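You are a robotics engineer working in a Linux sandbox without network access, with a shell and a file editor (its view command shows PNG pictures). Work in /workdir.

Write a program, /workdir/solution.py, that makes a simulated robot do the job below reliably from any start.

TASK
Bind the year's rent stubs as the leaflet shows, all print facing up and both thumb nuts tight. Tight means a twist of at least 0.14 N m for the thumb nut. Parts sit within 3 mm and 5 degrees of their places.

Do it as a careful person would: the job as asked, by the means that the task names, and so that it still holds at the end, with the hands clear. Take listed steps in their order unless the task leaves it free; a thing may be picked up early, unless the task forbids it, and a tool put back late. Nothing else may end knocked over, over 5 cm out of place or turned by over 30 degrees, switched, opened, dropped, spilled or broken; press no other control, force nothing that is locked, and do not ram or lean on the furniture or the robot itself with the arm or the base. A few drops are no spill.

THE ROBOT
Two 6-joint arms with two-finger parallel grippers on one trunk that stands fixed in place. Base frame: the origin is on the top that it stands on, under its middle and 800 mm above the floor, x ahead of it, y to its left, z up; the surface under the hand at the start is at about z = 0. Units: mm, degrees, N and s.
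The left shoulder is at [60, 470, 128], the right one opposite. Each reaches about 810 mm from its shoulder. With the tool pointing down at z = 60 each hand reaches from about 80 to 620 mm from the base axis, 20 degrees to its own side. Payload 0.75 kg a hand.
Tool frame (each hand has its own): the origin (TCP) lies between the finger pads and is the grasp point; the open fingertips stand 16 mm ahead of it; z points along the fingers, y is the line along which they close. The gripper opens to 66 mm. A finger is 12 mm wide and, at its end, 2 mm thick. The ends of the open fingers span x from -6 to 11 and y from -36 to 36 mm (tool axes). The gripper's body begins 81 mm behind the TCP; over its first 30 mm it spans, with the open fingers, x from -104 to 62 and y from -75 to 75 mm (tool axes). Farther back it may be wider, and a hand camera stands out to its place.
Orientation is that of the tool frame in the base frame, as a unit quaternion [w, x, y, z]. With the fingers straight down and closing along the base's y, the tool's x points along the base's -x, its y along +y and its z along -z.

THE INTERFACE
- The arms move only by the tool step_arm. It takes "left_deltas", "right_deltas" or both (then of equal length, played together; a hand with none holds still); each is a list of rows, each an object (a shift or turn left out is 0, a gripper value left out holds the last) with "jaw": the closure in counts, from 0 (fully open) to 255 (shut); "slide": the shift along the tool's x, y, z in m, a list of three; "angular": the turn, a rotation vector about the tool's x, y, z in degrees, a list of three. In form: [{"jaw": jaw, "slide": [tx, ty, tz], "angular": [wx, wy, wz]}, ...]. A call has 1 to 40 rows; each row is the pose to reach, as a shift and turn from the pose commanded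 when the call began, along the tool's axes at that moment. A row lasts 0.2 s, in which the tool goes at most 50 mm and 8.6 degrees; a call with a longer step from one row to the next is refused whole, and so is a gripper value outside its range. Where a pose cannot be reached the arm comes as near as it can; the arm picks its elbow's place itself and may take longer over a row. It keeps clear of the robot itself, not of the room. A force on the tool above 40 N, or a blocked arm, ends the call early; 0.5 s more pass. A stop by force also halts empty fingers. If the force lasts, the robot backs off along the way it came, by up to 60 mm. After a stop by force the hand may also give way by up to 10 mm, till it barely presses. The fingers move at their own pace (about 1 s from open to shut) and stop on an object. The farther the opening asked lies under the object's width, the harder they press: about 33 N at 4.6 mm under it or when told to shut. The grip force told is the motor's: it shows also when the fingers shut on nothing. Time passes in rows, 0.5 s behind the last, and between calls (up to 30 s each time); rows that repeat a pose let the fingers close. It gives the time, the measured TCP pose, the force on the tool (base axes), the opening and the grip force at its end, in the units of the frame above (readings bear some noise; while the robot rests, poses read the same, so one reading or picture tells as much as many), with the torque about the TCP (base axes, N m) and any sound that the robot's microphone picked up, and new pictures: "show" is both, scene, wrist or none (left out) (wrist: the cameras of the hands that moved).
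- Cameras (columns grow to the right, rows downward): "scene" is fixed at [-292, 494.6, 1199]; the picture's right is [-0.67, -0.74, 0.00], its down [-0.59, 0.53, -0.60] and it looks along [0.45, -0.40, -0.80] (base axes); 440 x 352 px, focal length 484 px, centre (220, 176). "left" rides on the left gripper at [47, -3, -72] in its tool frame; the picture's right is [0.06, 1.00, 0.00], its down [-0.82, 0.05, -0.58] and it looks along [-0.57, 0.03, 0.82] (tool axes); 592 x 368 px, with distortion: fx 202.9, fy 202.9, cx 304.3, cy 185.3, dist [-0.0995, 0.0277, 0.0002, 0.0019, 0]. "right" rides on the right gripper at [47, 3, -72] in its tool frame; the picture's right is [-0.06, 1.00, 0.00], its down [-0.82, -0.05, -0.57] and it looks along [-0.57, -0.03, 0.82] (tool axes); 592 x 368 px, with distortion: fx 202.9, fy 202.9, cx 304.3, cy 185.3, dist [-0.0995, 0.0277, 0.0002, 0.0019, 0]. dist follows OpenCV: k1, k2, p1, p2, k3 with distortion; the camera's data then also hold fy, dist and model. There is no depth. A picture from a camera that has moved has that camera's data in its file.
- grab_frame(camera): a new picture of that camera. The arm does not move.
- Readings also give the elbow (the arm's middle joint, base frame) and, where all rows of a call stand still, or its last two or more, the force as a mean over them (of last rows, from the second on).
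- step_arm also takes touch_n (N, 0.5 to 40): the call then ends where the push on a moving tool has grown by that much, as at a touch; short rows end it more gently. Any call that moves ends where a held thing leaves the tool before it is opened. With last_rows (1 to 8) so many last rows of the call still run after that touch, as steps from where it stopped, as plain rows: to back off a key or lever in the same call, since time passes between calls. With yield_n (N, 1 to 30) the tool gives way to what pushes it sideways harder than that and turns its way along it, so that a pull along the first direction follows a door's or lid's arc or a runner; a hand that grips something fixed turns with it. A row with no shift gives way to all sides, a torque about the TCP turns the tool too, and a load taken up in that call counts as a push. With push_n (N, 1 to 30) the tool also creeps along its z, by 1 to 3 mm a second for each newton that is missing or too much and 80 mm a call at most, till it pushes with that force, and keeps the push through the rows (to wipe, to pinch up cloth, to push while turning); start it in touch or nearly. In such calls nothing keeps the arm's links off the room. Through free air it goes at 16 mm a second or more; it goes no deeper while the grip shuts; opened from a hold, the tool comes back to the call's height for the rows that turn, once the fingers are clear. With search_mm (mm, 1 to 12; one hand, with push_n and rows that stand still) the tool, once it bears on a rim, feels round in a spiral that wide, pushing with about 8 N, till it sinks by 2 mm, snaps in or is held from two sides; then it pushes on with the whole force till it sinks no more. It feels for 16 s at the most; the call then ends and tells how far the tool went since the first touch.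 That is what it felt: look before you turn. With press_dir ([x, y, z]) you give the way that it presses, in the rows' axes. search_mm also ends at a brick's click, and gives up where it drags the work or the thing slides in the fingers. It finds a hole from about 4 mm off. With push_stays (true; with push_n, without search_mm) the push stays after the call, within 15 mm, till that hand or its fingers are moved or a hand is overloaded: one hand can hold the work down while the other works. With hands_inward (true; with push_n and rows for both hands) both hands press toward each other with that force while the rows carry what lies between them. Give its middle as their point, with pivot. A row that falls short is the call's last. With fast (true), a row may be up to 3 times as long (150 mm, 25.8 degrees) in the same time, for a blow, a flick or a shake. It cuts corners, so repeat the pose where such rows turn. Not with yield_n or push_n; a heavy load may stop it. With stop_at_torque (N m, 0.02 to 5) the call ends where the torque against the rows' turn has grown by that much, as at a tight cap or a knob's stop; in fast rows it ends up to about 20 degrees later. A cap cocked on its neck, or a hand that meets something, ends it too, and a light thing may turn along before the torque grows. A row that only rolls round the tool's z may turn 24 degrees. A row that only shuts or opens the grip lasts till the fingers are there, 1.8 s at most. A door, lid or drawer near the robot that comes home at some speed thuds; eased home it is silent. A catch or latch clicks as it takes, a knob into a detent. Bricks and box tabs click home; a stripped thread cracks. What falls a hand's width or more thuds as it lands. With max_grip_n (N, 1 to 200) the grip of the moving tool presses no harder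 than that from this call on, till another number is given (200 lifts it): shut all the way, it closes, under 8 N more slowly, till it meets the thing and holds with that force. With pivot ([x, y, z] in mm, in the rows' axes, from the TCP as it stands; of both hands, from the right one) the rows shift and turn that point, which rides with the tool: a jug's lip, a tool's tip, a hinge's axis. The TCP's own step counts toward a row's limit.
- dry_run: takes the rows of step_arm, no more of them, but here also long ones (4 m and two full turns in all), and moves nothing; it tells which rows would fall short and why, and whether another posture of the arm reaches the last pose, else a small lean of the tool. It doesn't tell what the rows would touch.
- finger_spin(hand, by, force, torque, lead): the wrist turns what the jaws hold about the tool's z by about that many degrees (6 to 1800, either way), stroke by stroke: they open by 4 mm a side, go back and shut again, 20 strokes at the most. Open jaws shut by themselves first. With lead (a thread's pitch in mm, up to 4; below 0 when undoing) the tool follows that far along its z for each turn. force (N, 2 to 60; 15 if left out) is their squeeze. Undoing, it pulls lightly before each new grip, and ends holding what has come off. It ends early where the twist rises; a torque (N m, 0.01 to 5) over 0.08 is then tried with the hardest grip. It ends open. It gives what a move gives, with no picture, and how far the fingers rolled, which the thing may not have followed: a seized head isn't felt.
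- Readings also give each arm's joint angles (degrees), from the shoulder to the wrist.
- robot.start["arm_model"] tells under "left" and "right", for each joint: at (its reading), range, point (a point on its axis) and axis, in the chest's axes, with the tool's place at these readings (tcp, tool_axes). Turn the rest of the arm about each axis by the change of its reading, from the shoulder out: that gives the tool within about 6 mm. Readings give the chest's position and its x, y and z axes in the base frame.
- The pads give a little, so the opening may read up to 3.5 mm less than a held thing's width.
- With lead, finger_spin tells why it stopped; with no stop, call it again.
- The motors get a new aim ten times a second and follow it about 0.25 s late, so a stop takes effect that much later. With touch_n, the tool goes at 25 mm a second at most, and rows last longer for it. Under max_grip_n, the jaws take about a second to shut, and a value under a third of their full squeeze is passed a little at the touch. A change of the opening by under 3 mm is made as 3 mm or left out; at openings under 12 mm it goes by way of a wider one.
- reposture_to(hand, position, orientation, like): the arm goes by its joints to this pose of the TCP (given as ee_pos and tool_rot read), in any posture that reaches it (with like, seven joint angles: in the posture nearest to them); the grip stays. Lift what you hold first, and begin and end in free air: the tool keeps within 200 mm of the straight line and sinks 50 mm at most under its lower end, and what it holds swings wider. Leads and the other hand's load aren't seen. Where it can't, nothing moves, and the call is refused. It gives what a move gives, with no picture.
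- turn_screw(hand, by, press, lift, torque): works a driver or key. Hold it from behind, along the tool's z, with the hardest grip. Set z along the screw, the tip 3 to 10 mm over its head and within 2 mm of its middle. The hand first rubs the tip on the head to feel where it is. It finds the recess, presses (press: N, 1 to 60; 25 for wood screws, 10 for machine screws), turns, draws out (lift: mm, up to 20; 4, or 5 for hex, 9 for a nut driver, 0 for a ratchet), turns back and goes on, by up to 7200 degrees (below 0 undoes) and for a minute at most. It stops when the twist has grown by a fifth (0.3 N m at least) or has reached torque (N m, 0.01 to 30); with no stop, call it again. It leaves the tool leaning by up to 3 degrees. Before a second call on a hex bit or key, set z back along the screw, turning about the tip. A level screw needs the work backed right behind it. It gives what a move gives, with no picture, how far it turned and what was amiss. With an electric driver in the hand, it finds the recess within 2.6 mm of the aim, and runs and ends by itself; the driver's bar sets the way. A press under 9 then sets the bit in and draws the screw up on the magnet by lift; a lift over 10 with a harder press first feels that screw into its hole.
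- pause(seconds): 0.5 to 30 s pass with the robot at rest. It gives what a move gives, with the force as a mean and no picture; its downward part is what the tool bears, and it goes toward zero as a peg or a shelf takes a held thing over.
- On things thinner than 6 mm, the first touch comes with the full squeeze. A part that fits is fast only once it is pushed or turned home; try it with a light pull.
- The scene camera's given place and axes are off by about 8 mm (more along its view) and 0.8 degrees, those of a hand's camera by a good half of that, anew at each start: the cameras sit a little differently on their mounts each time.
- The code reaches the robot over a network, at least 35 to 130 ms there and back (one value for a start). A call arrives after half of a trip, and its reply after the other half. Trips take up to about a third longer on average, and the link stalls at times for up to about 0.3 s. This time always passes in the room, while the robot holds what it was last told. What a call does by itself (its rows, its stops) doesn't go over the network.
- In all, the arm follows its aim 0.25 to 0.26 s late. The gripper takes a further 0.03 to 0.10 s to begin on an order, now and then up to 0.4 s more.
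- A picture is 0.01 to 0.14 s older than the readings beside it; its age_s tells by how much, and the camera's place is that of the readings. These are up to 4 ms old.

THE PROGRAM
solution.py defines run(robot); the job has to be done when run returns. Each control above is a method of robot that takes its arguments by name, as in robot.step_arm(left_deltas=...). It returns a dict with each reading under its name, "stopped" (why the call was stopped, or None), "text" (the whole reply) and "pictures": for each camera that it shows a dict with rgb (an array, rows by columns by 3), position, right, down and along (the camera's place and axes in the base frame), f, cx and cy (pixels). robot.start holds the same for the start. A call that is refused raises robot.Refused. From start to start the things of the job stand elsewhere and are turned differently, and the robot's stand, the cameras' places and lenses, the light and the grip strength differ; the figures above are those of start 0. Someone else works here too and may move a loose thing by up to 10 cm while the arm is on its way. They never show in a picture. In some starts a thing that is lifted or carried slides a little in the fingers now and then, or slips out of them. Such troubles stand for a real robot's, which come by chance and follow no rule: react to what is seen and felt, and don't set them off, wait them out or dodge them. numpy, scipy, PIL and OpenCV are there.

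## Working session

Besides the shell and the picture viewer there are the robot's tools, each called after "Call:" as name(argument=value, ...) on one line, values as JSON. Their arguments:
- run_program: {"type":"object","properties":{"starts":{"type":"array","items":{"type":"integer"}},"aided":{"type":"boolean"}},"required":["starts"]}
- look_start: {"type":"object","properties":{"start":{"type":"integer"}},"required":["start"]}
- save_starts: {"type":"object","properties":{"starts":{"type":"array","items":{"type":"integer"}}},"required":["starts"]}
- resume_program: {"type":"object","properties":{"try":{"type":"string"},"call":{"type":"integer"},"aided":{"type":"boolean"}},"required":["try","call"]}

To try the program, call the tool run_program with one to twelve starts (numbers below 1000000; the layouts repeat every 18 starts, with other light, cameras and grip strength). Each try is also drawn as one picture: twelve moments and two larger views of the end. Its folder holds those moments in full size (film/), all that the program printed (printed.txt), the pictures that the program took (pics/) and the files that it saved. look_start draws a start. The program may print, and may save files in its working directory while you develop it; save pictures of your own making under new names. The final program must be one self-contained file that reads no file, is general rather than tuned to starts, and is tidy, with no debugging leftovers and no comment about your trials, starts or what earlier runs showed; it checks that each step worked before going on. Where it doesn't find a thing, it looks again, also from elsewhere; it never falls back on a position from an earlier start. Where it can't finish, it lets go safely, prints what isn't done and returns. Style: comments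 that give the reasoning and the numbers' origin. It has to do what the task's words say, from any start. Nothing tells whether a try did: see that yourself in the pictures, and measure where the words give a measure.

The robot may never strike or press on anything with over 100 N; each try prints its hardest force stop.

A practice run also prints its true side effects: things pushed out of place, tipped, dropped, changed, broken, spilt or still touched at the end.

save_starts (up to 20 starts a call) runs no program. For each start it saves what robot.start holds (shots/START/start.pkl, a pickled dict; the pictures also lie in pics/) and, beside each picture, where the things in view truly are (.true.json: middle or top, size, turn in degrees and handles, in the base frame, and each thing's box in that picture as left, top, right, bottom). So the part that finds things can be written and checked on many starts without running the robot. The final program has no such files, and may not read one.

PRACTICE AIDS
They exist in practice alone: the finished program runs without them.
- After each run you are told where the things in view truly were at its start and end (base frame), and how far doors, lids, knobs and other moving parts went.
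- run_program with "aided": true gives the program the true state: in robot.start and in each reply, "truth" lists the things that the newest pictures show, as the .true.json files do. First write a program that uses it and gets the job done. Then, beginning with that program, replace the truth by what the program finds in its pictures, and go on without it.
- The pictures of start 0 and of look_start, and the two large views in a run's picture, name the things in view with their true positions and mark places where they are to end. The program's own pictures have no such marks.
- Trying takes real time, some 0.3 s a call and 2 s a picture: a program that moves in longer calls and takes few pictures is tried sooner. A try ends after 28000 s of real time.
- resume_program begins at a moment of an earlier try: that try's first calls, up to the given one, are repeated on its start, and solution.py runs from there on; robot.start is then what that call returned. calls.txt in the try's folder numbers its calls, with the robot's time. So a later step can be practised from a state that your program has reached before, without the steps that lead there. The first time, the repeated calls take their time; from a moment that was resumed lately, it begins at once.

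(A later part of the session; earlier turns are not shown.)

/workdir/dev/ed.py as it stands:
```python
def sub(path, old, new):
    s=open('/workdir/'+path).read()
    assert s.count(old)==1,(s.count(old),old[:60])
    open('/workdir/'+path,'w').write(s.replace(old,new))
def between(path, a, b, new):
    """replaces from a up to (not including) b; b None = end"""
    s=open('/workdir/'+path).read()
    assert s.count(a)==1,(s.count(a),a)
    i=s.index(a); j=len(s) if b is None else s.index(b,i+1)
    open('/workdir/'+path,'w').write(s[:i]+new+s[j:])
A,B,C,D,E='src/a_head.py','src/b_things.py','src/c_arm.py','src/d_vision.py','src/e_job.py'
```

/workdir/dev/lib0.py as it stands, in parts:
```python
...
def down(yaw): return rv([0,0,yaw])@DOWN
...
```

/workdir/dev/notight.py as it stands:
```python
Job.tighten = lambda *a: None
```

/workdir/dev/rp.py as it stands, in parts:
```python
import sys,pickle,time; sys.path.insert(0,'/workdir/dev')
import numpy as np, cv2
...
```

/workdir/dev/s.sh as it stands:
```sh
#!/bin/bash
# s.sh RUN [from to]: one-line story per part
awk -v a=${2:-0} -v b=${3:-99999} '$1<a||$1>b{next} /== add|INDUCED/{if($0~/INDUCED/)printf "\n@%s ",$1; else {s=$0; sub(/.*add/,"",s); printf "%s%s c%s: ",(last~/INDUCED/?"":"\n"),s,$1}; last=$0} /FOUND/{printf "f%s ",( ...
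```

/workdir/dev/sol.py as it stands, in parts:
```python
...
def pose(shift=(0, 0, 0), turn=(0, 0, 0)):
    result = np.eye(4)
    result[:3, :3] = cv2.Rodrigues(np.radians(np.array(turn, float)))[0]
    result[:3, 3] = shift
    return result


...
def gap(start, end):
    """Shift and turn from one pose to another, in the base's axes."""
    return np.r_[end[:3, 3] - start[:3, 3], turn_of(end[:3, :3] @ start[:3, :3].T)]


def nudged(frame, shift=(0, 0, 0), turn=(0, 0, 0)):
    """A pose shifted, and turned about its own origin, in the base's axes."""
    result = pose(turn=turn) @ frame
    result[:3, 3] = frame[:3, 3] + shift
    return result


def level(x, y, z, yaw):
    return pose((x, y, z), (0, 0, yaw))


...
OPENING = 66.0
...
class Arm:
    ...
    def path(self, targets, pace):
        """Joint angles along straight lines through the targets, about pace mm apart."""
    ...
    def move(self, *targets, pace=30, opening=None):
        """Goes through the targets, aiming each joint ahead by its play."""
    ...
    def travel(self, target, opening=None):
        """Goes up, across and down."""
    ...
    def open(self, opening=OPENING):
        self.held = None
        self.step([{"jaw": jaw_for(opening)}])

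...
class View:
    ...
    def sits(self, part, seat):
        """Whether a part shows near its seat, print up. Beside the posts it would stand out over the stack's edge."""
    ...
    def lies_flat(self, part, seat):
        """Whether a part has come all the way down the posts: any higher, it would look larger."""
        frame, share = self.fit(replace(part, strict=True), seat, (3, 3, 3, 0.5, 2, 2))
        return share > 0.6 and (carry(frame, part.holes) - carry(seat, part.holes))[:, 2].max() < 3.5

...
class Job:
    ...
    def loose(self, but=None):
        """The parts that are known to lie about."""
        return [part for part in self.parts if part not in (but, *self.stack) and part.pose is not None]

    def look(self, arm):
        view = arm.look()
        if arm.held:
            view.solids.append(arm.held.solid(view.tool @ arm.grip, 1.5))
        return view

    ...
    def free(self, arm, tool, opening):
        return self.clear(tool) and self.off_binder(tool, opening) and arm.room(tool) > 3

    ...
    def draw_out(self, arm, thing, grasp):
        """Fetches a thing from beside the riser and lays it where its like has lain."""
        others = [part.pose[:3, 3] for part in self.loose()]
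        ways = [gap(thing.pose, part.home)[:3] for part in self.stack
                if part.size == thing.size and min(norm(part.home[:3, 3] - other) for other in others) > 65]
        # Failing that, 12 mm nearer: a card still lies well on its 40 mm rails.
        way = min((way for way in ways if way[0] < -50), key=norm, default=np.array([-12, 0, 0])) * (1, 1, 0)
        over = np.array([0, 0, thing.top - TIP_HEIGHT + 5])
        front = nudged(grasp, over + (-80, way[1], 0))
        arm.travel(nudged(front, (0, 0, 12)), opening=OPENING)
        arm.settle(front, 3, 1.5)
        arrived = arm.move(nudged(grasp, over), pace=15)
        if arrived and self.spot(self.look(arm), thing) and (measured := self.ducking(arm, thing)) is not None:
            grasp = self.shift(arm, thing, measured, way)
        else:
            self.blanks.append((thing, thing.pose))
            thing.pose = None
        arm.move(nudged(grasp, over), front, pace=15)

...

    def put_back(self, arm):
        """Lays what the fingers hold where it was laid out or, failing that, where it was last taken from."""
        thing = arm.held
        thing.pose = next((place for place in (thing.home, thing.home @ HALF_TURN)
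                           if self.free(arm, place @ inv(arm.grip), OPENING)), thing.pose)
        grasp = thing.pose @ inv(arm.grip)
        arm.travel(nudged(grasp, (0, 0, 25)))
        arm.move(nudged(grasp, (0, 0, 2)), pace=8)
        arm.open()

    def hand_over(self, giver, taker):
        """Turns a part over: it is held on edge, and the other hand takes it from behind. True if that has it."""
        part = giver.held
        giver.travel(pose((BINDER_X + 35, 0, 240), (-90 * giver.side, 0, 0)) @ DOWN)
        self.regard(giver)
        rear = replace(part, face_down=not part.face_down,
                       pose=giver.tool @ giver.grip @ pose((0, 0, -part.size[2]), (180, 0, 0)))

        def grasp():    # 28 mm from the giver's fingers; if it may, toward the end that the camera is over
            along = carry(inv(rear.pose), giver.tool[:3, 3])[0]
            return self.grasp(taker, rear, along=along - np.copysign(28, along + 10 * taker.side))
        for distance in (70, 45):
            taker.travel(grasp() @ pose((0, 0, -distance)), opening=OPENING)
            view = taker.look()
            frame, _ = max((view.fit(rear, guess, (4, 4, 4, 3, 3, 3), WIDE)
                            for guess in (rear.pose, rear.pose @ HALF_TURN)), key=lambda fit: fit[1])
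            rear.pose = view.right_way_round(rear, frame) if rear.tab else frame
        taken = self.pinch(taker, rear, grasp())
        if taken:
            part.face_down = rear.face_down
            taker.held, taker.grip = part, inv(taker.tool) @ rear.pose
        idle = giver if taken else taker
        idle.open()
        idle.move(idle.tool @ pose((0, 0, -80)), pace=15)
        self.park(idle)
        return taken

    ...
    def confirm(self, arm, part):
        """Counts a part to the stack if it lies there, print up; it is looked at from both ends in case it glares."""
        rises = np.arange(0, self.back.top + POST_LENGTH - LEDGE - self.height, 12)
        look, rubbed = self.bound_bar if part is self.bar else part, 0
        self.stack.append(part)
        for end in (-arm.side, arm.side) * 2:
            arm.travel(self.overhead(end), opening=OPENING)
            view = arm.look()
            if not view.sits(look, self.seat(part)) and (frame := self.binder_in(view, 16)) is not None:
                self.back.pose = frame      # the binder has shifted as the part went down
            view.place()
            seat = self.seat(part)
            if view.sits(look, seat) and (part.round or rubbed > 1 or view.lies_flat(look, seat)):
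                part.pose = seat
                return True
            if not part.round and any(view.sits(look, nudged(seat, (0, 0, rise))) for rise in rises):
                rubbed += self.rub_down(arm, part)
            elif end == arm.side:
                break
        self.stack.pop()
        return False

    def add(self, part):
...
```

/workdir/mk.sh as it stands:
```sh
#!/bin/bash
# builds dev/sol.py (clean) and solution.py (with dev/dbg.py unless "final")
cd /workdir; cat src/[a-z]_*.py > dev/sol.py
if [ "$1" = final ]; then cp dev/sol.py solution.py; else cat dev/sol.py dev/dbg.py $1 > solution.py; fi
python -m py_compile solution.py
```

```bash
cd /workdir && cat > /tmp/e.py <<'E'
import sys; sys.path.insert(0,'/workdir/dev')
from ed import *
sub(E,'''    def look(self, arm):
        view = arm.look()
''','''    def vacant(self, thing):
        """The bound parts, the last one first, whose places on the boards are free for a thing."""
        return [part for part in self.stack[:0:-1]
                if all(norm(gap(part.home, other.pose)[:3]) > 65 for other in self.loose(thing))]

    def look(self, arm):
        view = arm.look()
''')
sub(E,'''        others = [part.pose[:3, 3] for part in self.loose()]
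        ways = [gap(thing.pose, part.home)[:3] for part in self.stack
                if part.size == thing.size and min(norm(part.home[:3, 3] - other) for other in others) > 65]
''','''        ways = [gap(thing.pose, part.home)[:3] for part in self.vacant(thing) if part.size == thing.size]
''')
between(E,'    def put_back(self, arm):','    def hand_over(','''    def put_back(self, arm):
        """Lays what the fingers hold on that arm's board or, failing that, where it was last taken from."""
        thing = arm.held
        places = [nudged(part.home, (0, 0, thing.size[2] - part.size[2]), (0, 0, turn))
                  for part, turn in product((thing, *self.vacant(thing)), (0, 180))
                  if part.side == arm.side and part.round == thing.round]
        thing.pose = next((place for place in places if self.free(arm, place @ inv(arm.grip), OPENING)), thing.pose)
        grasp = thing.pose @ inv(arm.grip)
        arm.travel(nudged(grasp, (0, 0, 25)))
        arm.move(nudged(grasp, (0, 0, 2)), pace=8)
        arm.open(thing.size[1] + 12)

''')
sub(E,'''            if view.sits(look, seat) and (part.round or rubbed > 1 or view.lies_flat(look, seat)):
''','''            # Against the back a sheet's edges may mislead; one that has twice been felt to be down is down.
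            if view.sits(look, seat) and (part.round or part.sheet and rubbed > 1 or view.lies_flat(look, seat)):
''')
E
python /tmp/e.py; cat > dev/x10.py <<'E'
# on resume: the bar has been lifted from its own place before
_oldrestore = _restore
def _restore(job, robot):
    _oldrestore(job, robot); job.bar.home = level(187, 261, 19, -83)
E
./mk.sh "dev/resume.py dev/notight.py dev/x10.py"; awk 'length>120' src/*.py
```

```text
(no output)
```

Call:
resume_program(try="064_start208", call=492)

```text
start 208: the program ran to its end; ended at 1044 s after 153 calls; force stops 0; side effects: none; picture: runs/067_start208/film.png
truly, at the start (base frame, mm): binder back middle [333.0, -50.0, 37.0], turned -88.0 degrees; stub block middle [352.0, 281.0, 14.0], turned -83.0 degrees; divider middle [431.0, -364.0, 16.0], turned -84.0 degrees; stub block middle [285.0, 136.0, 14.0], turned -83.0 degrees; divider middle [335.0, -237.0, 16.0], turned -84.0 degrees; stub block middle [368.0, 146.0, 14.0], turned -83.0 degrees; divider middle [417.0, -229.0, 16.0], turned -84.0 degrees; stub block middle [269.0, 271.0, 14.0], turned -83.0 degrees; divider middle [348.0, -373.0, 16.0], turned -84.0 degrees; binder cover middle [252.0, -241.0, 17.0], turned -84.0 degrees; clamp bar middle [187.0, 261.0, 17.0], turned -83.0 degrees; thumb nut middle [225.0, 173.0, 15.0], turned -113.0 degrees; thumb nut middle [205.0, 107.0, 15.0], turned -83.0 degrees; binder leaflet middle [616.0, 19.0, 268.0], turned -85.0 degrees; stub board middle [278.0, 202.0, 8.0], turned -83.0 degrees; leaflet riser middle [597.0, 18.0, 68.0], turned -85.0 degrees
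truly, at the end (base frame, mm): binder back middle [205.0, -41.0, 37.0], turned -84.0 degrees; stub block middle [205.0, -40.0, 12.0], turned -84.0 degrees; divider middle [206.0, -46.0, 18.0], turned -84.0 degrees; stub block middle [205.0, -41.0, 24.0], turned -84.0 degrees; divider middle [205.0, -46.0, 30.0], turned -84.0 degrees; stub block middle [205.0, -40.0, 37.0], turned -85.0 degrees; divider middle [205.0, -46.0, 43.0], turned -85.0 degrees; stub block middle [205.0, -41.0, 49.0], turned -85.0 degrees; divider middle [205.0, -46.0, 55.0], turned -84.0 degrees; binder cover middle [204.0, -41.0, 58.0], turned -84.0 degrees; clamp bar middle [219.0, -40.0, 61.0], turned -84.0 degrees; thumb nut middle [215.0, 1.0, 75.0], turned -107.0 degrees; thumb nut middle [224.0, -79.0, 75.0], turned -76.0 degrees; stub board middle [278.0, 202.0, 8.0], turned -83.0 degrees; divider board middle [341.0, -302.0, 8.0], turned -84.0 degrees; top left bench drawer middle [178.0, 298.0, -148.0], slid to 0.0 (shut 0.0, open 450.0)
truly, parts that move: top left bench drawer slides from 0 (shut) to 450 (open) mm: 0 at the start, 0 to 0 on the way, 0 at the end; punch waste drawer slides from 0 (shut) to 120 (open) mm: 0 at the start, 0 to 0 on the way, 0 at the end; postage label printer print button slides from 0 (shut) to 2 (open) mm: -0 at the start, -0 to -0 on the way, -0 at the end; punch lever turns from 0 (shut) to 60 (open) degrees: -0 at the start, -0 to -0 on the way, -0 at the end
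The stubs are bound and both thumb nuts are tight.
cpu 6
```

```bash
cd /workdir; for r in $(ls runs | tail -1); do echo $r; dev/s.sh $r; done
```

```text
067_start208

 ['clamp bar'] c6: f c thr29 m IN1 
 ['right thumb nut'] c81: f c thr92 m IN1 
 ['left thumb nut'] c111: f c thr122 m m IN1 
```

```bash
cd /workdir && cat > dev/x11.py <<'E'
# the first threading of some parts fails, so that they are laid down and taken anew
_DONE = set()
_oldthread = Job.thread
def _thread(job, arm, part, aims):
    if part.name not in _DONE and not part.name.startswith(('yellow', 'blue')):
        _DONE.add(part.name); return False
    return _oldthread(job, arm, part, aims)
Job.thread = _thread
E
./mk.sh "dev/resume.py dev/notight.py dev/x10.py dev/x11.py"
```

```text
(no output)
```

Call:
resume_program(try="064_start208", call=492)

```text
start 208: the program ran to its end; ended at 1115 s after 184 calls; force stops 0; side effects: none; picture: runs/068_start208/film.png
truly, at the start (base frame, mm): binder back middle [333.0, -50.0, 37.0], turned -88.0 degrees; stub block middle [352.0, 281.0, 14.0], turned -83.0 degrees; divider middle [431.0, -364.0, 16.0], turned -84.0 degrees; stub block middle [285.0, 136.0, 14.0], turned -83.0 degrees; divider middle [335.0, -237.0, 16.0], turned -84.0 degrees; stub block middle [368.0, 146.0, 14.0], turned -83.0 degrees; divider middle [417.0, -229.0, 16.0], turned -84.0 degrees; stub block middle [269.0, 271.0, 14.0], turned -83.0 degrees; divider middle [348.0, -373.0, 16.0], turned -84.0 degrees; binder cover middle [252.0, -241.0, 17.0], turned -84.0 degrees; clamp bar middle [187.0, 261.0, 17.0], turned -83.0 degrees; thumb nut middle [225.0, 173.0, 15.0], turned -113.0 degrees; thumb nut middle [205.0, 107.0, 15.0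], turned -83.0 degrees; binder leaflet middle [616.0, 19.0, 268.0], turned -85.0 degrees; stub board middle [278.0, 202.0, 8.0], turned -83.0 degrees; leaflet riser middle [597.0, 18.0, 68.0], turned -85.0 degrees
truly, at the end (base frame, mm): binder back middle [205.0, -42.0, 37.0], turned -84.0 degrees; stub block middle [206.0, -41.0, 12.0], turned -84.0 degrees; divider middle [206.0, -47.0, 18.0], turned -84.0 degrees; stub block middle [205.0, -42.0, 24.0], turned -84.0 degrees; divider middle [205.0, -47.0, 30.0], turned -84.0 degrees; stub block middle [205.0, -41.0, 37.0], turned -85.0 degrees; divider middle [205.0, -46.0, 43.0], turned -84.0 degrees; stub block middle [205.0, -42.0, 49.0], turned -84.0 degrees; divider middle [205.0, -46.0, 55.0], turned -84.0 degrees; binder cover middle [204.0, -41.0, 58.0], turned -84.0 degrees; clamp bar middle [220.0, -41.0, 61.0], turned -84.0 degrees; thumb nut middle [216.0, 0.0, 75.0], turned -107.0 degrees; thumb nut middle [224.0, -80.0, 75.0], turned -75.0 degrees; stub board middle [278.0, 202.0, 8.0], turned -83.0 degrees; divider board middle [341.0, -302.0, 8.0], turned -84.0 degrees; top left bench drawer middle [178.0, 298.0, -148.0], slid to 0.0 (shut 0.0, open 450.0)
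truly, parts that move: top left bench drawer slides from 0 (shut) to 450 (open) mm: 0 at the start, 0 to 0 on the way, 0 at the end; punch waste drawer slides from 0 (shut) to 120 (open) mm: 0 at the start, 0 to 0 on the way, 0 at the end; postage label printer print button slides from 0 (shut) to 2 (open) mm: -0 at the start, -0 to -0 on the way, -0 at the end; punch lever turns from 0 (shut) to 60 (open) degrees: -0 at the start, -0 to -0 on the way, -0 at the end
The stubs are bound and both thumb nuts are tight.
cpu 12
```

```bash
cd /workdir; r=$(ls runs | tail -1); dev/s.sh $r; grep FOUND runs/$r/trace.txt; ./mk.sh dev/x11.py
```

```text
 ['clamp bar'] c6: f c back f c thr43 m m IN1 
 ['right thumb nut'] c89: f c back f ru c thr117 m IN1 
 ['left thumb nut'] c141: f ru c back f ru c thr172 IN1 
  16  867.1 FOUND clamp bar [201.65 -63.35 -96.  ] up
  35  897.5 FOUND clamp bar [ 252.42 -242.37  -84.  ] up
  91  975.8 FOUND right thumb nut [206. 110. -90.] up
 105 1000.0 FOUND right thumb nut [206.81 109.37 -90.  ] up
 143 1050.2 FOUND left thumb nut [226. 174. -90.] up
 160 1079.5 FOUND left thumb nut [224.18 174.93 -90.  ] up
```

Call:
run_program(starts=[231,202])

```text
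start 231: the program ran to its end; ended at 1212 s after 728 calls; force stops 0; side effects: none; picture: runs/069_start231/film.png
truly, at the start (base frame, mm): binder back middle [263.0, -6.0, 37.0], turned -79.0 degrees; stub block middle [316.0, 325.0, 14.0], turned -80.0 degrees; divider middle [404.0, -312.0, 16.0], turned -84.0 degrees; stub block middle [257.0, 177.0, 14.0], turned -80.0 degrees; divider middle [308.0, -185.0, 16.0], turned -84.0 degrees; stub block middle [339.0, 191.0, 14.0], turned -80.0 degrees; divider middle [391.0, -177.0, 16.0], turned -84.0 degrees; stub block middle [234.0, 311.0, 14.0], turned -80.0 degrees; divider middle [322.0, -321.0, 16.0], turned -84.0 degrees; binder cover middle [225.0, -189.0, 17.0], turned -84.0 degrees; clamp bar middle [152.0, 297.0, 17.0], turned -80.0 degrees; thumb nut middle [169.0, 198.0, 15.0], turned -80.0 degrees; thumb nut middle [178.0, 144.0, 15.0], turned -80.0 degrees; divider board middle [315.0, -251.0, 8.0], turned -84.0 degrees; binder leaflet middle [581.0, 52.0, 268.0], turned -85.0 degrees; leaflet riser middle [562.0, 50.0, 68.0], turned -85.0 degrees
truly, at the end (base frame, mm): binder back middle [201.0, -12.0, 37.0], turned -88.0 degrees; stub block middle [200.0, -12.0, 11.0], turned -88.0 degrees; stub block middle [201.0, -12.0, 24.0], turned -88.0 degrees; stub block middle [200.0, -12.0, 36.0], turned -88.0 degrees; stub block middle [201.0, -12.0, 49.0], turned -88.0 degrees; divider middle [202.0, -17.0, 55.0], turned -88.0 degrees; binder cover middle [201.0, -12.0, 57.0], turned -88.0 degrees; clamp bar middle [216.0, -11.0, 61.0], turned -88.0 degrees; thumb nut middle [214.0, 29.0, 69.0], turned 146.0 degrees; thumb nut middle [217.0, -51.0, 70.0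], turned -161.0 degrees; stub board middle [246.0, 242.0, 8.0], turned -80.0 degrees; divider board middle [315.0, -251.0, 8.0], turned -84.0 degrees; top left bench drawer middle [142.0, 333.0, -148.0], slid to 0.0 (shut 0.0, open 450.0); receipt pad middle [331.0, -568.0, 3.0], turned -77.0 degrees; punch waste drawer middle [442.0, 500.0, 12.0], slid to 0.0 (shut 0.0, open 120.0); heavy hole punch middle [478.0, 506.0, 52.0], turned -80.0 degrees
truly, parts that move: punch waste drawer slides from 0 (shut) to 120 (open) mm: 0 at the start, 0 to 0 on the way, 0 at the end; top left bench drawer slides from 0 (shut) to 450 (open) mm: 0 at the start, 0 to 0 on the way, 0 at the end; postage label printer print button slides from 0 (shut) to 2 (open) mm: -0 at the start, -0 to -0 on the way, -0 at the end
The stubs are bound and both thumb nuts are tight.
cpu 49

start 202: the program ran to its end; ended at 1287 s after 773 calls; force stops 0; side effects: none; picture: runs/069_start202/film.png
truly, at the start (base frame, mm): binder back middle [268.0, 31.0, 37.0], turned 122.0 degrees; stub block middle [370.0, 341.0, 14.0], turned -87.0 degrees; divider middle [401.0, -276.0, 16.0], turned -81.0 degrees; stub block middle [293.0, 201.0, 14.0], turned -87.0 degrees; divider middle [298.0, -154.0, 16.0], turned -81.0 degrees; stub block middle [376.0, 205.0, 14.0], turned -87.0 degrees; divider middle [380.0, -141.0, 16.0], turned -81.0 degrees; stub block middle [261.0, 387.0, 14.0], turned 84.0 degrees; divider middle [319.0, -289.0, 16.0], turned -81.0 degrees; binder cover middle [215.0, -163.0, 17.0], turned -81.0 degrees; clamp bar middle [204.0, 334.0, 17.0], turned -87.0 degrees; thumb nut middle [208.0, 234.0, 15.0], turned -87.0 degrees; thumb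 nut middle [211.0, 179.0, 15.0], turned -87.0 degrees; stub board middle [290.0, 267.0, 8.0], turned -87.0 degrees; divider board middle [308.0, -219.0, 8.0], turned -81.0 degrees; binder leaflet middle [618.0, 66.0, 268.0], turned -87.0 degrees
truly, at the end (base frame, mm): binder back middle [205.0, 20.0, 37.0], turned -89.0 degrees; stub block middle [206.0, 20.0, 11.0], turned -89.0 degrees; stub block middle [205.0, 20.0, 24.0], turned -89.0 degrees; stub block middle [206.0, 21.0, 36.0], turned -89.0 degrees; stub block middle [206.0, 21.0, 49.0], turned -90.0 degrees; divider middle [206.0, 15.0, 55.0], turned -89.0 degrees; binder cover middle [206.0, 21.0, 57.0], turned -89.0 degrees; clamp bar middle [221.0, 22.0, 60.0], turned -89.0 degrees; thumb nut middle [220.0, 61.0, 69.0], turned 85.0 degrees; thumb nut middle [221.0, -19.0, 69.0], turned 129.0 degrees; stub board middle [290.0, 267.0, 8.0], turned -87.0 degrees; divider board middle [308.0, -219.0, 8.0], turned -81.0 degrees; receipt pad middle [274.0, -547.0, 3.0], turned -84.0 degrees; postage label printer print button middle [583.0, -331.0, 97.0], slid to -0.0 (shut 0.0, open 2.0); punch waste drawer middle [516.0, 500.0, 12.0], slid to 0.0 (shut 0.0, open 120.0); postage label printer middle [614.0, -302.0, 48.0], turned -87.0 degrees
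truly, parts that move: postage label printer print button slides from 0 (shut) to 2 (open) mm: -0 at the start, -0 to -0 on the way, -0 at the end; punch waste drawer slides from 0 (shut) to 120 (open) mm: 0 at the start, 0 to 0 on the way, 0 at the end
The stubs are bound and both thumb nuts are tight.
cpu 52
```

```bash
cd /workdir; for r in $(ls runs | tail -2); do echo $r; dev/s.sh $r | sed -E 's/ c[0-9]+://; s/thr[0-9]+/thr/g'; done; ./mk.sh final
```

```text
069_start202
fetch s0 f si si 
 ['pink stub block'] c sh c back DROP f c thr IN1 
 ['pink divider'] c back DROP f c thr IN1 
 ['yellow stub block'] c thr IN1 
 ['yellow divider'] c thr IN1 
 ['green stub block'] c back f c thr DROP f c thr IN1 
 ['green divider'] c back f c thr IN1 
 ['blue stub block'] c thr IN1 
 ['blue divider'] c thr IN1 
 ['cover'] c back f c thr IN1 
 ['clamp bar'] f c back f c thr IN1 
 ['right thumb nut'] f c back f ru c thr m m m IN1 
 ['left thumb nut'] f ru c back f ru c thr m m IN1 
069_start231
fetch si si 
 ['pink stub block'] c sh c back f c thr IN1 
 ['pink divider'] c back f c thr IN1 
 ['yellow stub block'] c thr IN1 
 ['yellow divider'] c thr IN1 
 ['green stub block'] c back f c thr IN1 
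 ['green divider'] draw sh c back f c thr IN1 
 ['blue stub block'] c thr IN1 
 ['blue divider'] c thr IN1 
 ['cover'] c back f c thr IN1 
 ['clamp bar'] f c back f c thr rub IN1 
 ['right thumb nut'] f c back f ru f ru c thr m IN1 
 ['left thumb nut'] f ru c back f ru c thr IN1 
```

```bash
cd /workdir && ./mk.sh final && cp solution.py /tmp/final_070.py && md5sum solution.py && wc -l solution.py && grep -nE "open\(['\"]|pickle|truth|imwrite|import |print\(|start [0-9]" solution.py; python -m pyflakes solution.py 2>&1 | head -5; awk 'length>120' solution.py
```

```text
b61ad32c005d80f7e3865c11ec96dc6e  solution.py
1765 solution.py
14:from contextlib import suppress
15:from dataclasses import dataclass, replace
16:from itertools import cycle, islice, product
18:import cv2
19:import numpy as np
20:from numpy.linalg import inv, norm
21:from scipy.optimize import least_squares
22:from scipy.spatial.transform import Rotation
1761:        print("The stubs are bound and both thumb nuts are tight.")
1764:        print(f"Stopped: {reason}. Not done: {', '.join(left + ['tightening the thumb nuts'])}.")
python3.13: No module named pyflakes
```

Call:
run_program(starts=[98,99,120,121,122])

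```text
start 98: the program ran to its end; ended at 1091 s after 673 calls; force stops 0; side effects: none; picture: runs/070_start98/film.png
truly, at the start (base frame, mm): binder back middle [232.0, -30.0, 37.0], turned -159.0 degrees; stub block middle [273.0, 318.0, 14.0], turned -76.0 degrees; divider middle [426.0, -304.0, 16.0], turned -68.0 degrees; stub block middle [227.0, 166.0, 14.0], turned -76.0 degrees; divider middle [299.0, -208.0, 16.0], turned -68.0 degrees; stub block middle [307.0, 187.0, 14.0], turned -76.0 degrees; divider middle [376.0, -177.0, 16.0], turned -68.0 degrees; stub block middle [193.0, 298.0, 14.0], turned -76.0 degrees; divider middle [349.0, -335.0, 16.0], turned -68.0 degrees; binder cover middle [220.0, -235.0, 17.0], turned -68.0 degrees; clamp bar middle [112.0, 277.0, 17.0], turned -76.0 degrees; thumb nut middle [137.0, 180.0, 15.0], turned -76.0 degrees; thumb nut middle [151.0, 127.0, 15.0], turned -76.0 degrees; binder leaflet middle [547.0, 85.0, 268.0], turned -74.0 degrees; leaflet riser middle [529.0, 80.0, 68.0], turned -74.0 degrees; divider board middle [323.0, -269.0, 8.0], turned -68.0 degrees
truly, at the end (base frame, mm): binder back middle [193.0, -37.0, 37.0], turned -77.0 degrees; stub block middle [193.0, -37.0, 11.0], turned -77.0 degrees; stub block middle [193.0, -36.0, 24.0], turned -77.0 degrees; stub block middle [193.0, -37.0, 36.0], turned -78.0 degrees; divider middle [195.0, -41.0, 42.0], turned -77.0 degrees; stub block middle [193.0, -36.0, 49.0], turned -77.0 degrees; divider middle [195.0, -41.0, 55.0], turned -77.0 degrees; binder cover middle [194.0, -36.0, 57.0], turned -77.0 degrees; clamp bar middle [207.0, -33.0, 60.0], turned -77.0 degrees; thumb nut middle [217.0, -73.0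, 70.0], turned 164.0 degrees; thumb nut middle [199.0, 5.0, 69.0], turned 126.0 degrees; stub board middle [211.0, 230.0, 8.0], turned -76.0 degrees; divider board middle [323.0, -269.0, 8.0], turned -68.0 degrees; punch waste drawer middle [384.0, 503.0, 12.0], slid to 0.0 (shut 0.0, open 120.0); receipt pad middle [361.0, -571.0, 3.0], turned -73.0 degrees; heavy hole punch middle [420.0, 513.0, 52.0], turned -76.0 degrees
truly, parts that move: punch waste drawer slides from 0 (shut) to 120 (open) mm: 0 at the start, 0 to 0 on the way, 0 at the end; postage label printer print button slides from 0 (shut) to 2 (open) mm: -0 at the start, -0 to -0 on the way, -0 at the end
The stubs are bound and both thumb nuts are tight.

start 99: the program ran to its end; ended at 809 s after 502 calls; force stops 0; side effects: none; picture: runs/070_start99/film.png
truly, at the start (base frame, mm): binder back middle [309.0, -13.0, 37.0], turned -34.0 degrees; stub block middle [431.0, 287.0, 14.0], turned -94.0 degrees; divider middle [398.0, -362.0, 16.0], turned -97.0 degrees; stub block middle [340.0, 156.0, 14.0], turned -94.0 degrees; divider middle [332.0, -217.0, 16.0], turned -97.0 degrees; stub block middle [422.0, 151.0, 14.0], turned -94.0 degrees; divider middle [415.0, -227.0, 16.0], turned -97.0 degrees; stub block middle [348.0, 292.0, 14.0], turned -94.0 degrees; divider middle [316.0, -352.0, 16.0], turned -97.0 degrees; binder cover middle [250.0, -203.0, 17.0], turned -97.0 degrees; clamp bar middle [265.0, 297.0, 17.0], turned -94.0 degrees; thumb nut middle [259.0, 197.0, 15.0], turned -94.0 degrees; thumb nut middle [275.0, 128.0, 15.0], turned -121.0 degrees; stub board middle [344.0, 222.0, 8.0], turned -94.0 degrees; divider board middle [324.0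, -282.0, 8.0], turned -97.0 degrees; binder leaflet middle [621.0, -12.0, 268.0], turned -94.0 degrees
truly, at the end (base frame, mm): binder back middle [206.0, -14.0, 37.0], turned -96.0 degrees; stub block middle [205.0, -14.0, 12.0], turned -95.0 degrees; divider middle [205.0, -19.0, 18.0], turned -95.0 degrees; stub block middle [206.0, -14.0, 24.0], turned -95.0 degrees; divider middle [205.0, -19.0, 30.0], turned -95.0 degrees; stub block middle [206.0, -13.0, 37.0], turned -96.0 degrees; divider middle [205.0, -19.0, 43.0], turned -96.0 degrees; stub block middle [206.0, -14.0, 49.0], turned -96.0 degrees; divider middle [204.0, -19.0, 55.0], turned -96.0 degrees; binder cover middle [206.0, -14.0, 58.0], turned -96.0 degrees; clamp bar middle [221.0, -15.0, 61.0], turned -95.0 degrees; thumb nut middle [225.0, 24.0, 75.0], turned -99.0 degrees; thumb nut middle [217.0, -55.0, 75.0], turned -113.0 degrees; divider board middle [324.0, -282.0, 8.0], turned -97.0 degrees; stub board middle [344.0, 222.0, 8.0], turned -94.0 degrees; top left bench drawer middle [263.0, 334.0, -148.0], slid to 0.0 (shut 0.0, open 450.0)
truly, parts that move: postage label printer print button slides from 0 (shut) to 2 (open) mm: -0 at the start, -0 to -0 on the way, -0 at the end; top left bench drawer slides from 0 (shut) to 450 (open) mm: 0 at the start, 0 to 0 on the way, 0 at the end; punch waste drawer slides from 0 (shut) to 120 (open) mm: 0 at the start, 0 to 0 on the way, 0 at the end
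Stopped: the binder couldn't be held down. Not done: tightening the thumb nuts.

start 120: the program ran to its end; ended at 1025 s after 603 calls; force stops 0; side effects: none; picture: runs/070_start120/film.png
truly, at the start (base frame, mm): binder back middle [296.0, -22.0, 37.0], turned -96.0 degrees; stub block middle [345.0, 306.0, 14.0], turned -83.0 degrees; divider middle [417.0, -321.0, 16.0], turned -79.0 degrees; stub block middle [278.0, 161.0, 14.0], turned -83.0 degrees; divider middle [309.0, -204.0, 16.0], turned -79.0 degrees; stub block middle [361.0, 171.0, 14.0], turned -83.0 degrees; divider middle [390.0, -187.0, 16.0], turned -79.0 degrees; stub block middle [262.0, 297.0, 14.0], turned -83.0 degrees; divider middle [336.0, -337.0, 16.0], turned -79.0 degrees; binder cover middle [227.0, -216.0, 17.0], turned -79.0 degrees; clamp bar middle [180.0, 287.0, 17.0], turned -83.0 degrees; thumb nut middle [192.0, 187.0, 15.0], turned -83.0 degrees; thumb nut middle [216.0, 136.0, 15.0], turned -79.0 degrees; stub board middle [271.0, 227.0, 8.0], turned -83.0 degrees; binder leaflet middle [617.0, 33.0, 268.0], turned -81.0 degrees; leaflet riser middle [598.0, 30.0, 68.0], turned -81.0 degrees
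truly, at the end (base frame, mm): binder back middle [199.0, -30.0, 37.0], turned -87.0 degrees; stub block middle [199.0, -30.0, 11.0], turned -87.0 degrees; stub block middle [199.0, -30.0, 24.0], turned -87.0 degrees; stub block middle [200.0, -31.0, 36.0], turned -87.0 degrees; stub block middle [200.0, -31.0, 49.0], turned -87.0 degrees; divider middle [200.0, -34.0, 55.0], turned -87.0 degrees; binder cover middle [200.0, -30.0, 57.0], turned -87.0 degrees; clamp bar middle [214.0, -29.0, 60.0], turned -87.0 degrees; thumb nut middle [212.0, 10.0, 69.0], turned 87.0 degrees; thumb nut middle [217.0, -70.0, 69.0], turned 140.0 degrees; stub board middle [271.0, 227.0, 8.0], turned -83.0 degrees; divider board middle [322.0, -268.0, 8.0], turned -79.0 degrees; receipt pad middle [315.0, -586.0, 3.0], turned -80.0 degrees; punch waste drawer middle [479.0, 475.0, 12.0], slid to 0.0 (shut 0.0, open 120.0); postage label printer print button middle [607.0, -348.0, 97.0], slid to -0.0 (shut 0.0, open 2.0); heavy hole punch middle [516.0, 480.0, 52.0], turned -83.0 degrees
truly, parts that move: punch lever turns from 0 (shut) to 60 (open) degrees: -0 at the start, -0 to -0 on the way, -0 at the end; postage label printer print button slides from 0 (shut) to 2 (open) mm: -0 at the start, -0 to -0 on the way, -0 at the end; punch waste drawer slides from 0 (shut) to 120 (open) mm: 0 at the start, 0 to 0 on the way, 0 at the end
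The stubs are bound and both thumb nuts are tight.

start 121: the program ran to its end; ended at 957 s after 613 calls; force stops 0; side effects: none; picture: runs/070_start121/film.png
truly, at the start (base frame, mm): binder back middle [251.0, -20.0, 37.0], turned -76.0 degrees; stub block middle [296.0, 315.0, 14.0], turned -82.0 degrees; divider middle [371.0, -332.0, 16.0], turned -86.0 degrees; stub block middle [233.0, 169.0, 14.0], turned -82.0 degrees; divider middle [279.0, -202.0, 16.0], turned -86.0 degrees; stub block middle [316.0, 181.0, 14.0], turned -82.0 degrees; divider middle [361.0, -196.0, 16.0], turned -86.0 degrees; stub block middle [214.0, 303.0, 14.0], turned -82.0 degrees; divider middle [288.0, -338.0, 16.0], turned -86.0 degrees; binder cover middle [196.0, -203.0, 17.0], turned -86.0 degrees; clamp bar middle [132.0, 291.0, 17.0], turned -82.0 degrees; thumb nut middle [163.0, 210.0, 15.0], turned 135.0 degrees; thumb nut middle [154.0, 138.0, 15.0], turned -82.0 degrees; binder leaflet middle [569.0, 57.0, 268.0], turned -89.0 degrees; leaflet riser middle [551.0, 57.0, 68.0], turned -89.0 degrees; divider board middle [283.0, -267.0, 8.0], turned -86.0 degrees
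truly, at the end (base frame, mm): binder back middle [185.0, -15.0, 37.0], turned -94.0 degrees; stub block middle [184.0, -16.0, 11.0], turned -94.0 degrees; stub block middle [185.0, -15.0, 24.0], turned -94.0 degrees; divider middle [184.0, -19.0, 30.0], turned -94.0 degrees; stub block middle [184.0, -14.0, 36.0], turned -94.0 degrees; stub block middle [184.0, -15.0, 49.0], turned -94.0 degrees; binder cover middle [186.0, -15.0, 57.0], turned -94.0 degrees; clamp bar middle [200.0, -15.0, 61.0], turned -93.0 degrees; thumb nut middle [197.0, -56.0, 70.0], turned 16.0 degrees; thumb nut middle [202.0, 24.0, 69.0], turned 122.0 degrees; stub board middle [224.0, 234.0, 8.0], turned -82.0 degrees; divider board middle [283.0, -267.0, 8.0], turned -86.0 degrees; punch waste drawer middle [425.0, 488.0, 12.0], slid to 0.0 (shut 0.0, open 120.0); receipt pad middle [290.0, -578.0, 3.0], turned -79.0 degrees; postage label printer print button middle [575.0, -332.0, 97.0], slid to -0.0 (shut 0.0, open 2.0); heavy hole punch middle [462.0, 493.0, 52.0], turned -82.0 degrees
truly, parts that move: punch lever turns from 0 (shut) to 60 (open) degrees: -0 at the start, -0 to -0 on the way, -0 at the end; postage label printer print button slides from 0 (shut) to 2 (open) mm: -0 at the start, -0 to -0 on the way, -0 at the end; punch waste drawer slides from 0 (shut) to 120 (open) mm: 0 at the start, 0 to 0 on the way, 0 at the end
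The stubs are bound and both thumb nuts are tight.

start 122: the program ran to its end; ended at 1081 s after 653 calls; force stops 0; side effects: none; picture: runs/070_start122/film.png
truly, at the start (base frame, mm): binder back middle [334.0, 11.0, 37.0], turned 49.0 degrees; stub block middle [351.0, 329.0, 14.0], turned -81.0 degrees; divider middle [454.0, -307.0, 16.0], turned -80.0 degrees; stub block middle [290.0, 182.0, 14.0], turned -81.0 degrees; divider middle [349.0, -187.0, 16.0], turned -80.0 degrees; stub block middle [372.0, 195.0, 14.0], turned -81.0 degrees; divider middle [431.0, -173.0, 16.0], turned -80.0 degrees; stub block middle [269.0, 316.0, 14.0], turned -81.0 degrees; divider middle [372.0, -321.0, 16.0], turned -80.0 degrees; binder cover middle [266.0, -196.0, 17.0], turned -80.0 degrees; clamp bar middle [187.0, 303.0, 17.0], turned -81.0 degrees; thumb nut middle [203.0, 204.0, 15.0], turned -81.0 degrees; thumb nut middle [216.0, 166.0, 15.0], turned -1.0 degrees; stub board middle [280.0, 247.0, 8.0], turned -81.0 degrees; divider board middle [360.0, -251.0, 8.0], turned -80.0 degrees; binder leaflet middle [580.0, 46.0, 268.0], turned -80.0 degrees
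truly, at the end (base frame, mm): binder back middle [200.0, -24.0, 37.0], turned -84.0 degrees; stub block middle [199.0, -25.0, 11.0], turned -84.0 degrees; stub block middle [200.0, -25.0, 24.0], turned -85.0 degrees; stub block middle [200.0, -23.0, 36.0], turned -84.0 degrees; stub block middle [201.0, -24.0, 49.0], turned -84.0 degrees; divider middle [201.0, -28.0, 55.0], turned -84.0 degrees; binder cover middle [200.0, -24.0, 57.0], turned -84.0 degrees; clamp bar middle [215.0, -23.0, 61.0], turned -84.0 degrees; thumb nut middle [211.0, 17.0, 69.0], turned 152.0 degrees; thumb nut middle [219.0, -63.0, 70.0], turned -112.0 degrees; stub board middle [278.0, 246.0, 8.0], turned -81.0 degrees; divider board middle [360.0, -251.0, 8.0], turned -80.0 degrees; receipt pad middle [357.0, -564.0, 3.0], turned -78.0 degrees; punch waste drawer middle [478.0, 503.0, 12.0], slid to 0.0 (shut 0.0, open 120.0); heavy hole punch middle [514.0, 509.0, 52.0], turned -81.0 degrees; postage label printer print button middle [639.0, -314.0, 97.0], slid to -0.0 (shut 0.0, open 2.0)
truly, parts that move: punch waste drawer slides from 0 (shut) to 120 (open) mm: 0 at the start, 0 to 0 on the way, 0 at the end; postage label printer print button slides from 0 (shut) to 2 (open) mm: -0 at the start, -0 to -0 on the way, -0 at the end
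The stubs are bound and both thumb nuts are tight.
```

```bash
cd /workdir; ls runs | tail -12; grep -n "def hold_down" -A75 src/e_job.py
```

```text
064_start233
065_start206
066_start208
067_start208
068_start208
069_start202
069_start231
070_start120
070_start121
070_start122
070_start98
070_start99
870:    def hold_down(self, arm):
871-        """Presses shut fingers on the back's ledge, leaning out over its corner, away from the other hand."""
872-        end = -arm.side
873-        for _ in range(5):
874-            self.locate(arm)
875-            if self.strayed:
876-                self.park(arm)
877-                self.fetch_binder()
878-                continue
879-            touch = self.back.pose @ pose((68 * end, 22, 2.5), (-25, 25 * end, 0)) @ level(0, 0, FINGERTIP, 90) @ DOWN
880-            near, away = touch @ pose((0, 0, -6)), touch @ pose((0, 0, -120))
881-            arm.travel(away, opening=0)
882-            arm.move(near, pace=20)
883-            arm.settle(near, 1.5, 2)
884-            arm.move(touch, nudged(touch, (0, 0, -6)), pace=3)     # the arm springs by about 2 N a mm
885-            if arm.push > 6 and abs(gap(touch, arm.tool)[2]) < 4:
886-                return near, away
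887-            arm.move(near, away, pace=20)
888-        raise Stuck("the binder couldn't be held down")
889-
890-    def tighten(self, nut, expected):
891-        """Screws a nut tight while the other hand keeps the binder from turning along.
892-
893-        expected is the twist that it may have already.
894-        """
895-        arm, helper = self.arms if nut.seat[0] < 0 else self.arms[::-1]
896-        twists, tight = [expected], False
897-        for _ in range(6):
898-            way_out = self.hold_down(helper)
899-            try:
900-                self.approach(arm, nut)
901-                tight = any(self.stroke(arm, nut, twists) for _ in range(10))       # the thread asks for seven
902-            except Dropped:     # a weak grip may not bear the whole margin; half of it will do then
903-                arm.open(40)
904-                tight = reached(twists) > TIGHT - MARGIN / 2
905-            finally:
906-                self.park(arm)
907-                helper.move(*way_out, pace=20)
908-                self.park(helper)
909-            if tight:
910-                return
911-        raise Stuck(f"the {nut.name} doesn't come tight")
912-
913-    def work(self):
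914-        self.survey()
915-        self.fetch_binder()
916-        for arm in self.arms:
917-            self.sight_in(arm, -arm.side)
918-            self.park(arm)
919-        for part in self.parts:
920-            self.add(part)
921-        # Each nut squeezes the stack, which eases the other, so both get a second go.
922-        for expected, nut in product((0, TIGHT), self.nuts):
923-            self.tighten(nut, expected)
924-
925-    def give_up(self):
926-        """Lays down what is held and takes the hands clear."""
927-        for arm in self.arms:
928-            with suppress(Dropped):
929-                if arm.held:
930-                    self.put_back(arm)
931-            arm.open(max(arm.width, 40))
932-            self.park(arm)
933-
934-
935-def run(robot):
936-    job = Job(robot)
937-    try:
938-        job.work()
939-        print("The stubs are bound and both thumb nuts are tight.")
940-    except (Stuck, robot.Refused) as reason:
941-        left = [part.name for part in job.parts if part not in job.stack]
942-        print(f"Stopped: {reason}. Not done: {', '.join(left + ['tightening the thumb nuts'])}.")
943-        job.give_up()
```

```bash
cd /workdir; ls runs/070_start99 runs/070_start99/pics | tail -40; cat runs/070_start99/printed.txt; tail -70 runs/070_start99/calls.txt | cut -c1-260
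```

```text
460_left.json
460_left.png
462_left.json
462_left.png
468_left.json
468_left.png
470_left.json
470_left.png
473_left.json
473_left.png
477_left.json
477_left.png
481_left.json
481_left.png
483_left.json
483_left.png
489_left.json
489_left.png
491_left.json
491_left.png
496_left.json
496_left.png
499_left.json
499_left.png
504_left.json
504_left.png
506_left.json
506_left.png
511_left.json
511_left.png
514_left.json
514_left.png
521_left.json
521_left.png
529_left.json
529_left.png
536_left.json
536_left.png
542_left.json
542_left.png
Stopped: the binder couldn't be held down. Not done: tightening the thumb nuts.
433 681.9 s step_arm
434 685.9 s step_arm
435 686.0 s grab_frame
436 690.5 s step_arm
437 690.5 s grab_frame
438 692.4 s step_arm
439 694.4 s step_arm
440 696.0 s step_arm
441 697.4 s step_arm
442 699.2 s step_arm
443 699.3 s grab_frame
444 702.3 s step_arm
445 702.4 s grab_frame
446 703.7 s step_arm
447 704.5 s step_arm
448 705.3 s step_arm
449 707.1 s step_arm
450 707.2 s grab_frame
451 708.8 s step_arm
452 710.2 s step_arm
453 710.3 s grab_frame
454 711.6 s step_arm
455 712.4 s step_arm
456 713.2 s step_arm
457 715.2 s step_arm
458 715.3 s grab_frame
459 717.0 s step_arm
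460 717.0 s grab_frame
461 718.0 s step_arm
462 719.4 s step_arm
463 720.8 s step_arm
464 721.0 s grab_frame
465 724.5 s step_arm
466 727.7 s step_arm
467 727.8 s grab_frame
468 732.1 s step_arm
469 734.3 s step_arm
470 735.1 s step_arm
471 737.3 s step_arm
472 739.7 s step_arm
473 743.7 s step_arm
474 743.8 s grab_frame
475 748.1 s step_arm
476 750.3 s step_arm
477 751.1 s step_arm
478 753.3 s step_arm
479 755.7 s step_arm
480 759.8 s step_arm
481 759.9 s grab_frame
482 764.1 s step_arm
483 766.4 s step_arm
484 767.1 s step_arm
485 769.1 s step_arm
486 771.5 s step_arm
487 775.6 s step_arm
488 775.7 s grab_frame
489 780.0 s step_arm
490 782.2 s step_arm
491 784.4 s step_arm
492 786.8 s step_arm
493 790.8 s step_arm
494 790.9 s grab_frame
495 795.2 s step_arm
496 797.4 s step_arm
497 799.6 s step_arm
498 802.0 s step_arm
499 803.4 s step_arm
500 807.4 s step_arm
501 808.2 s step_arm
502 809.2 s step_arm
```

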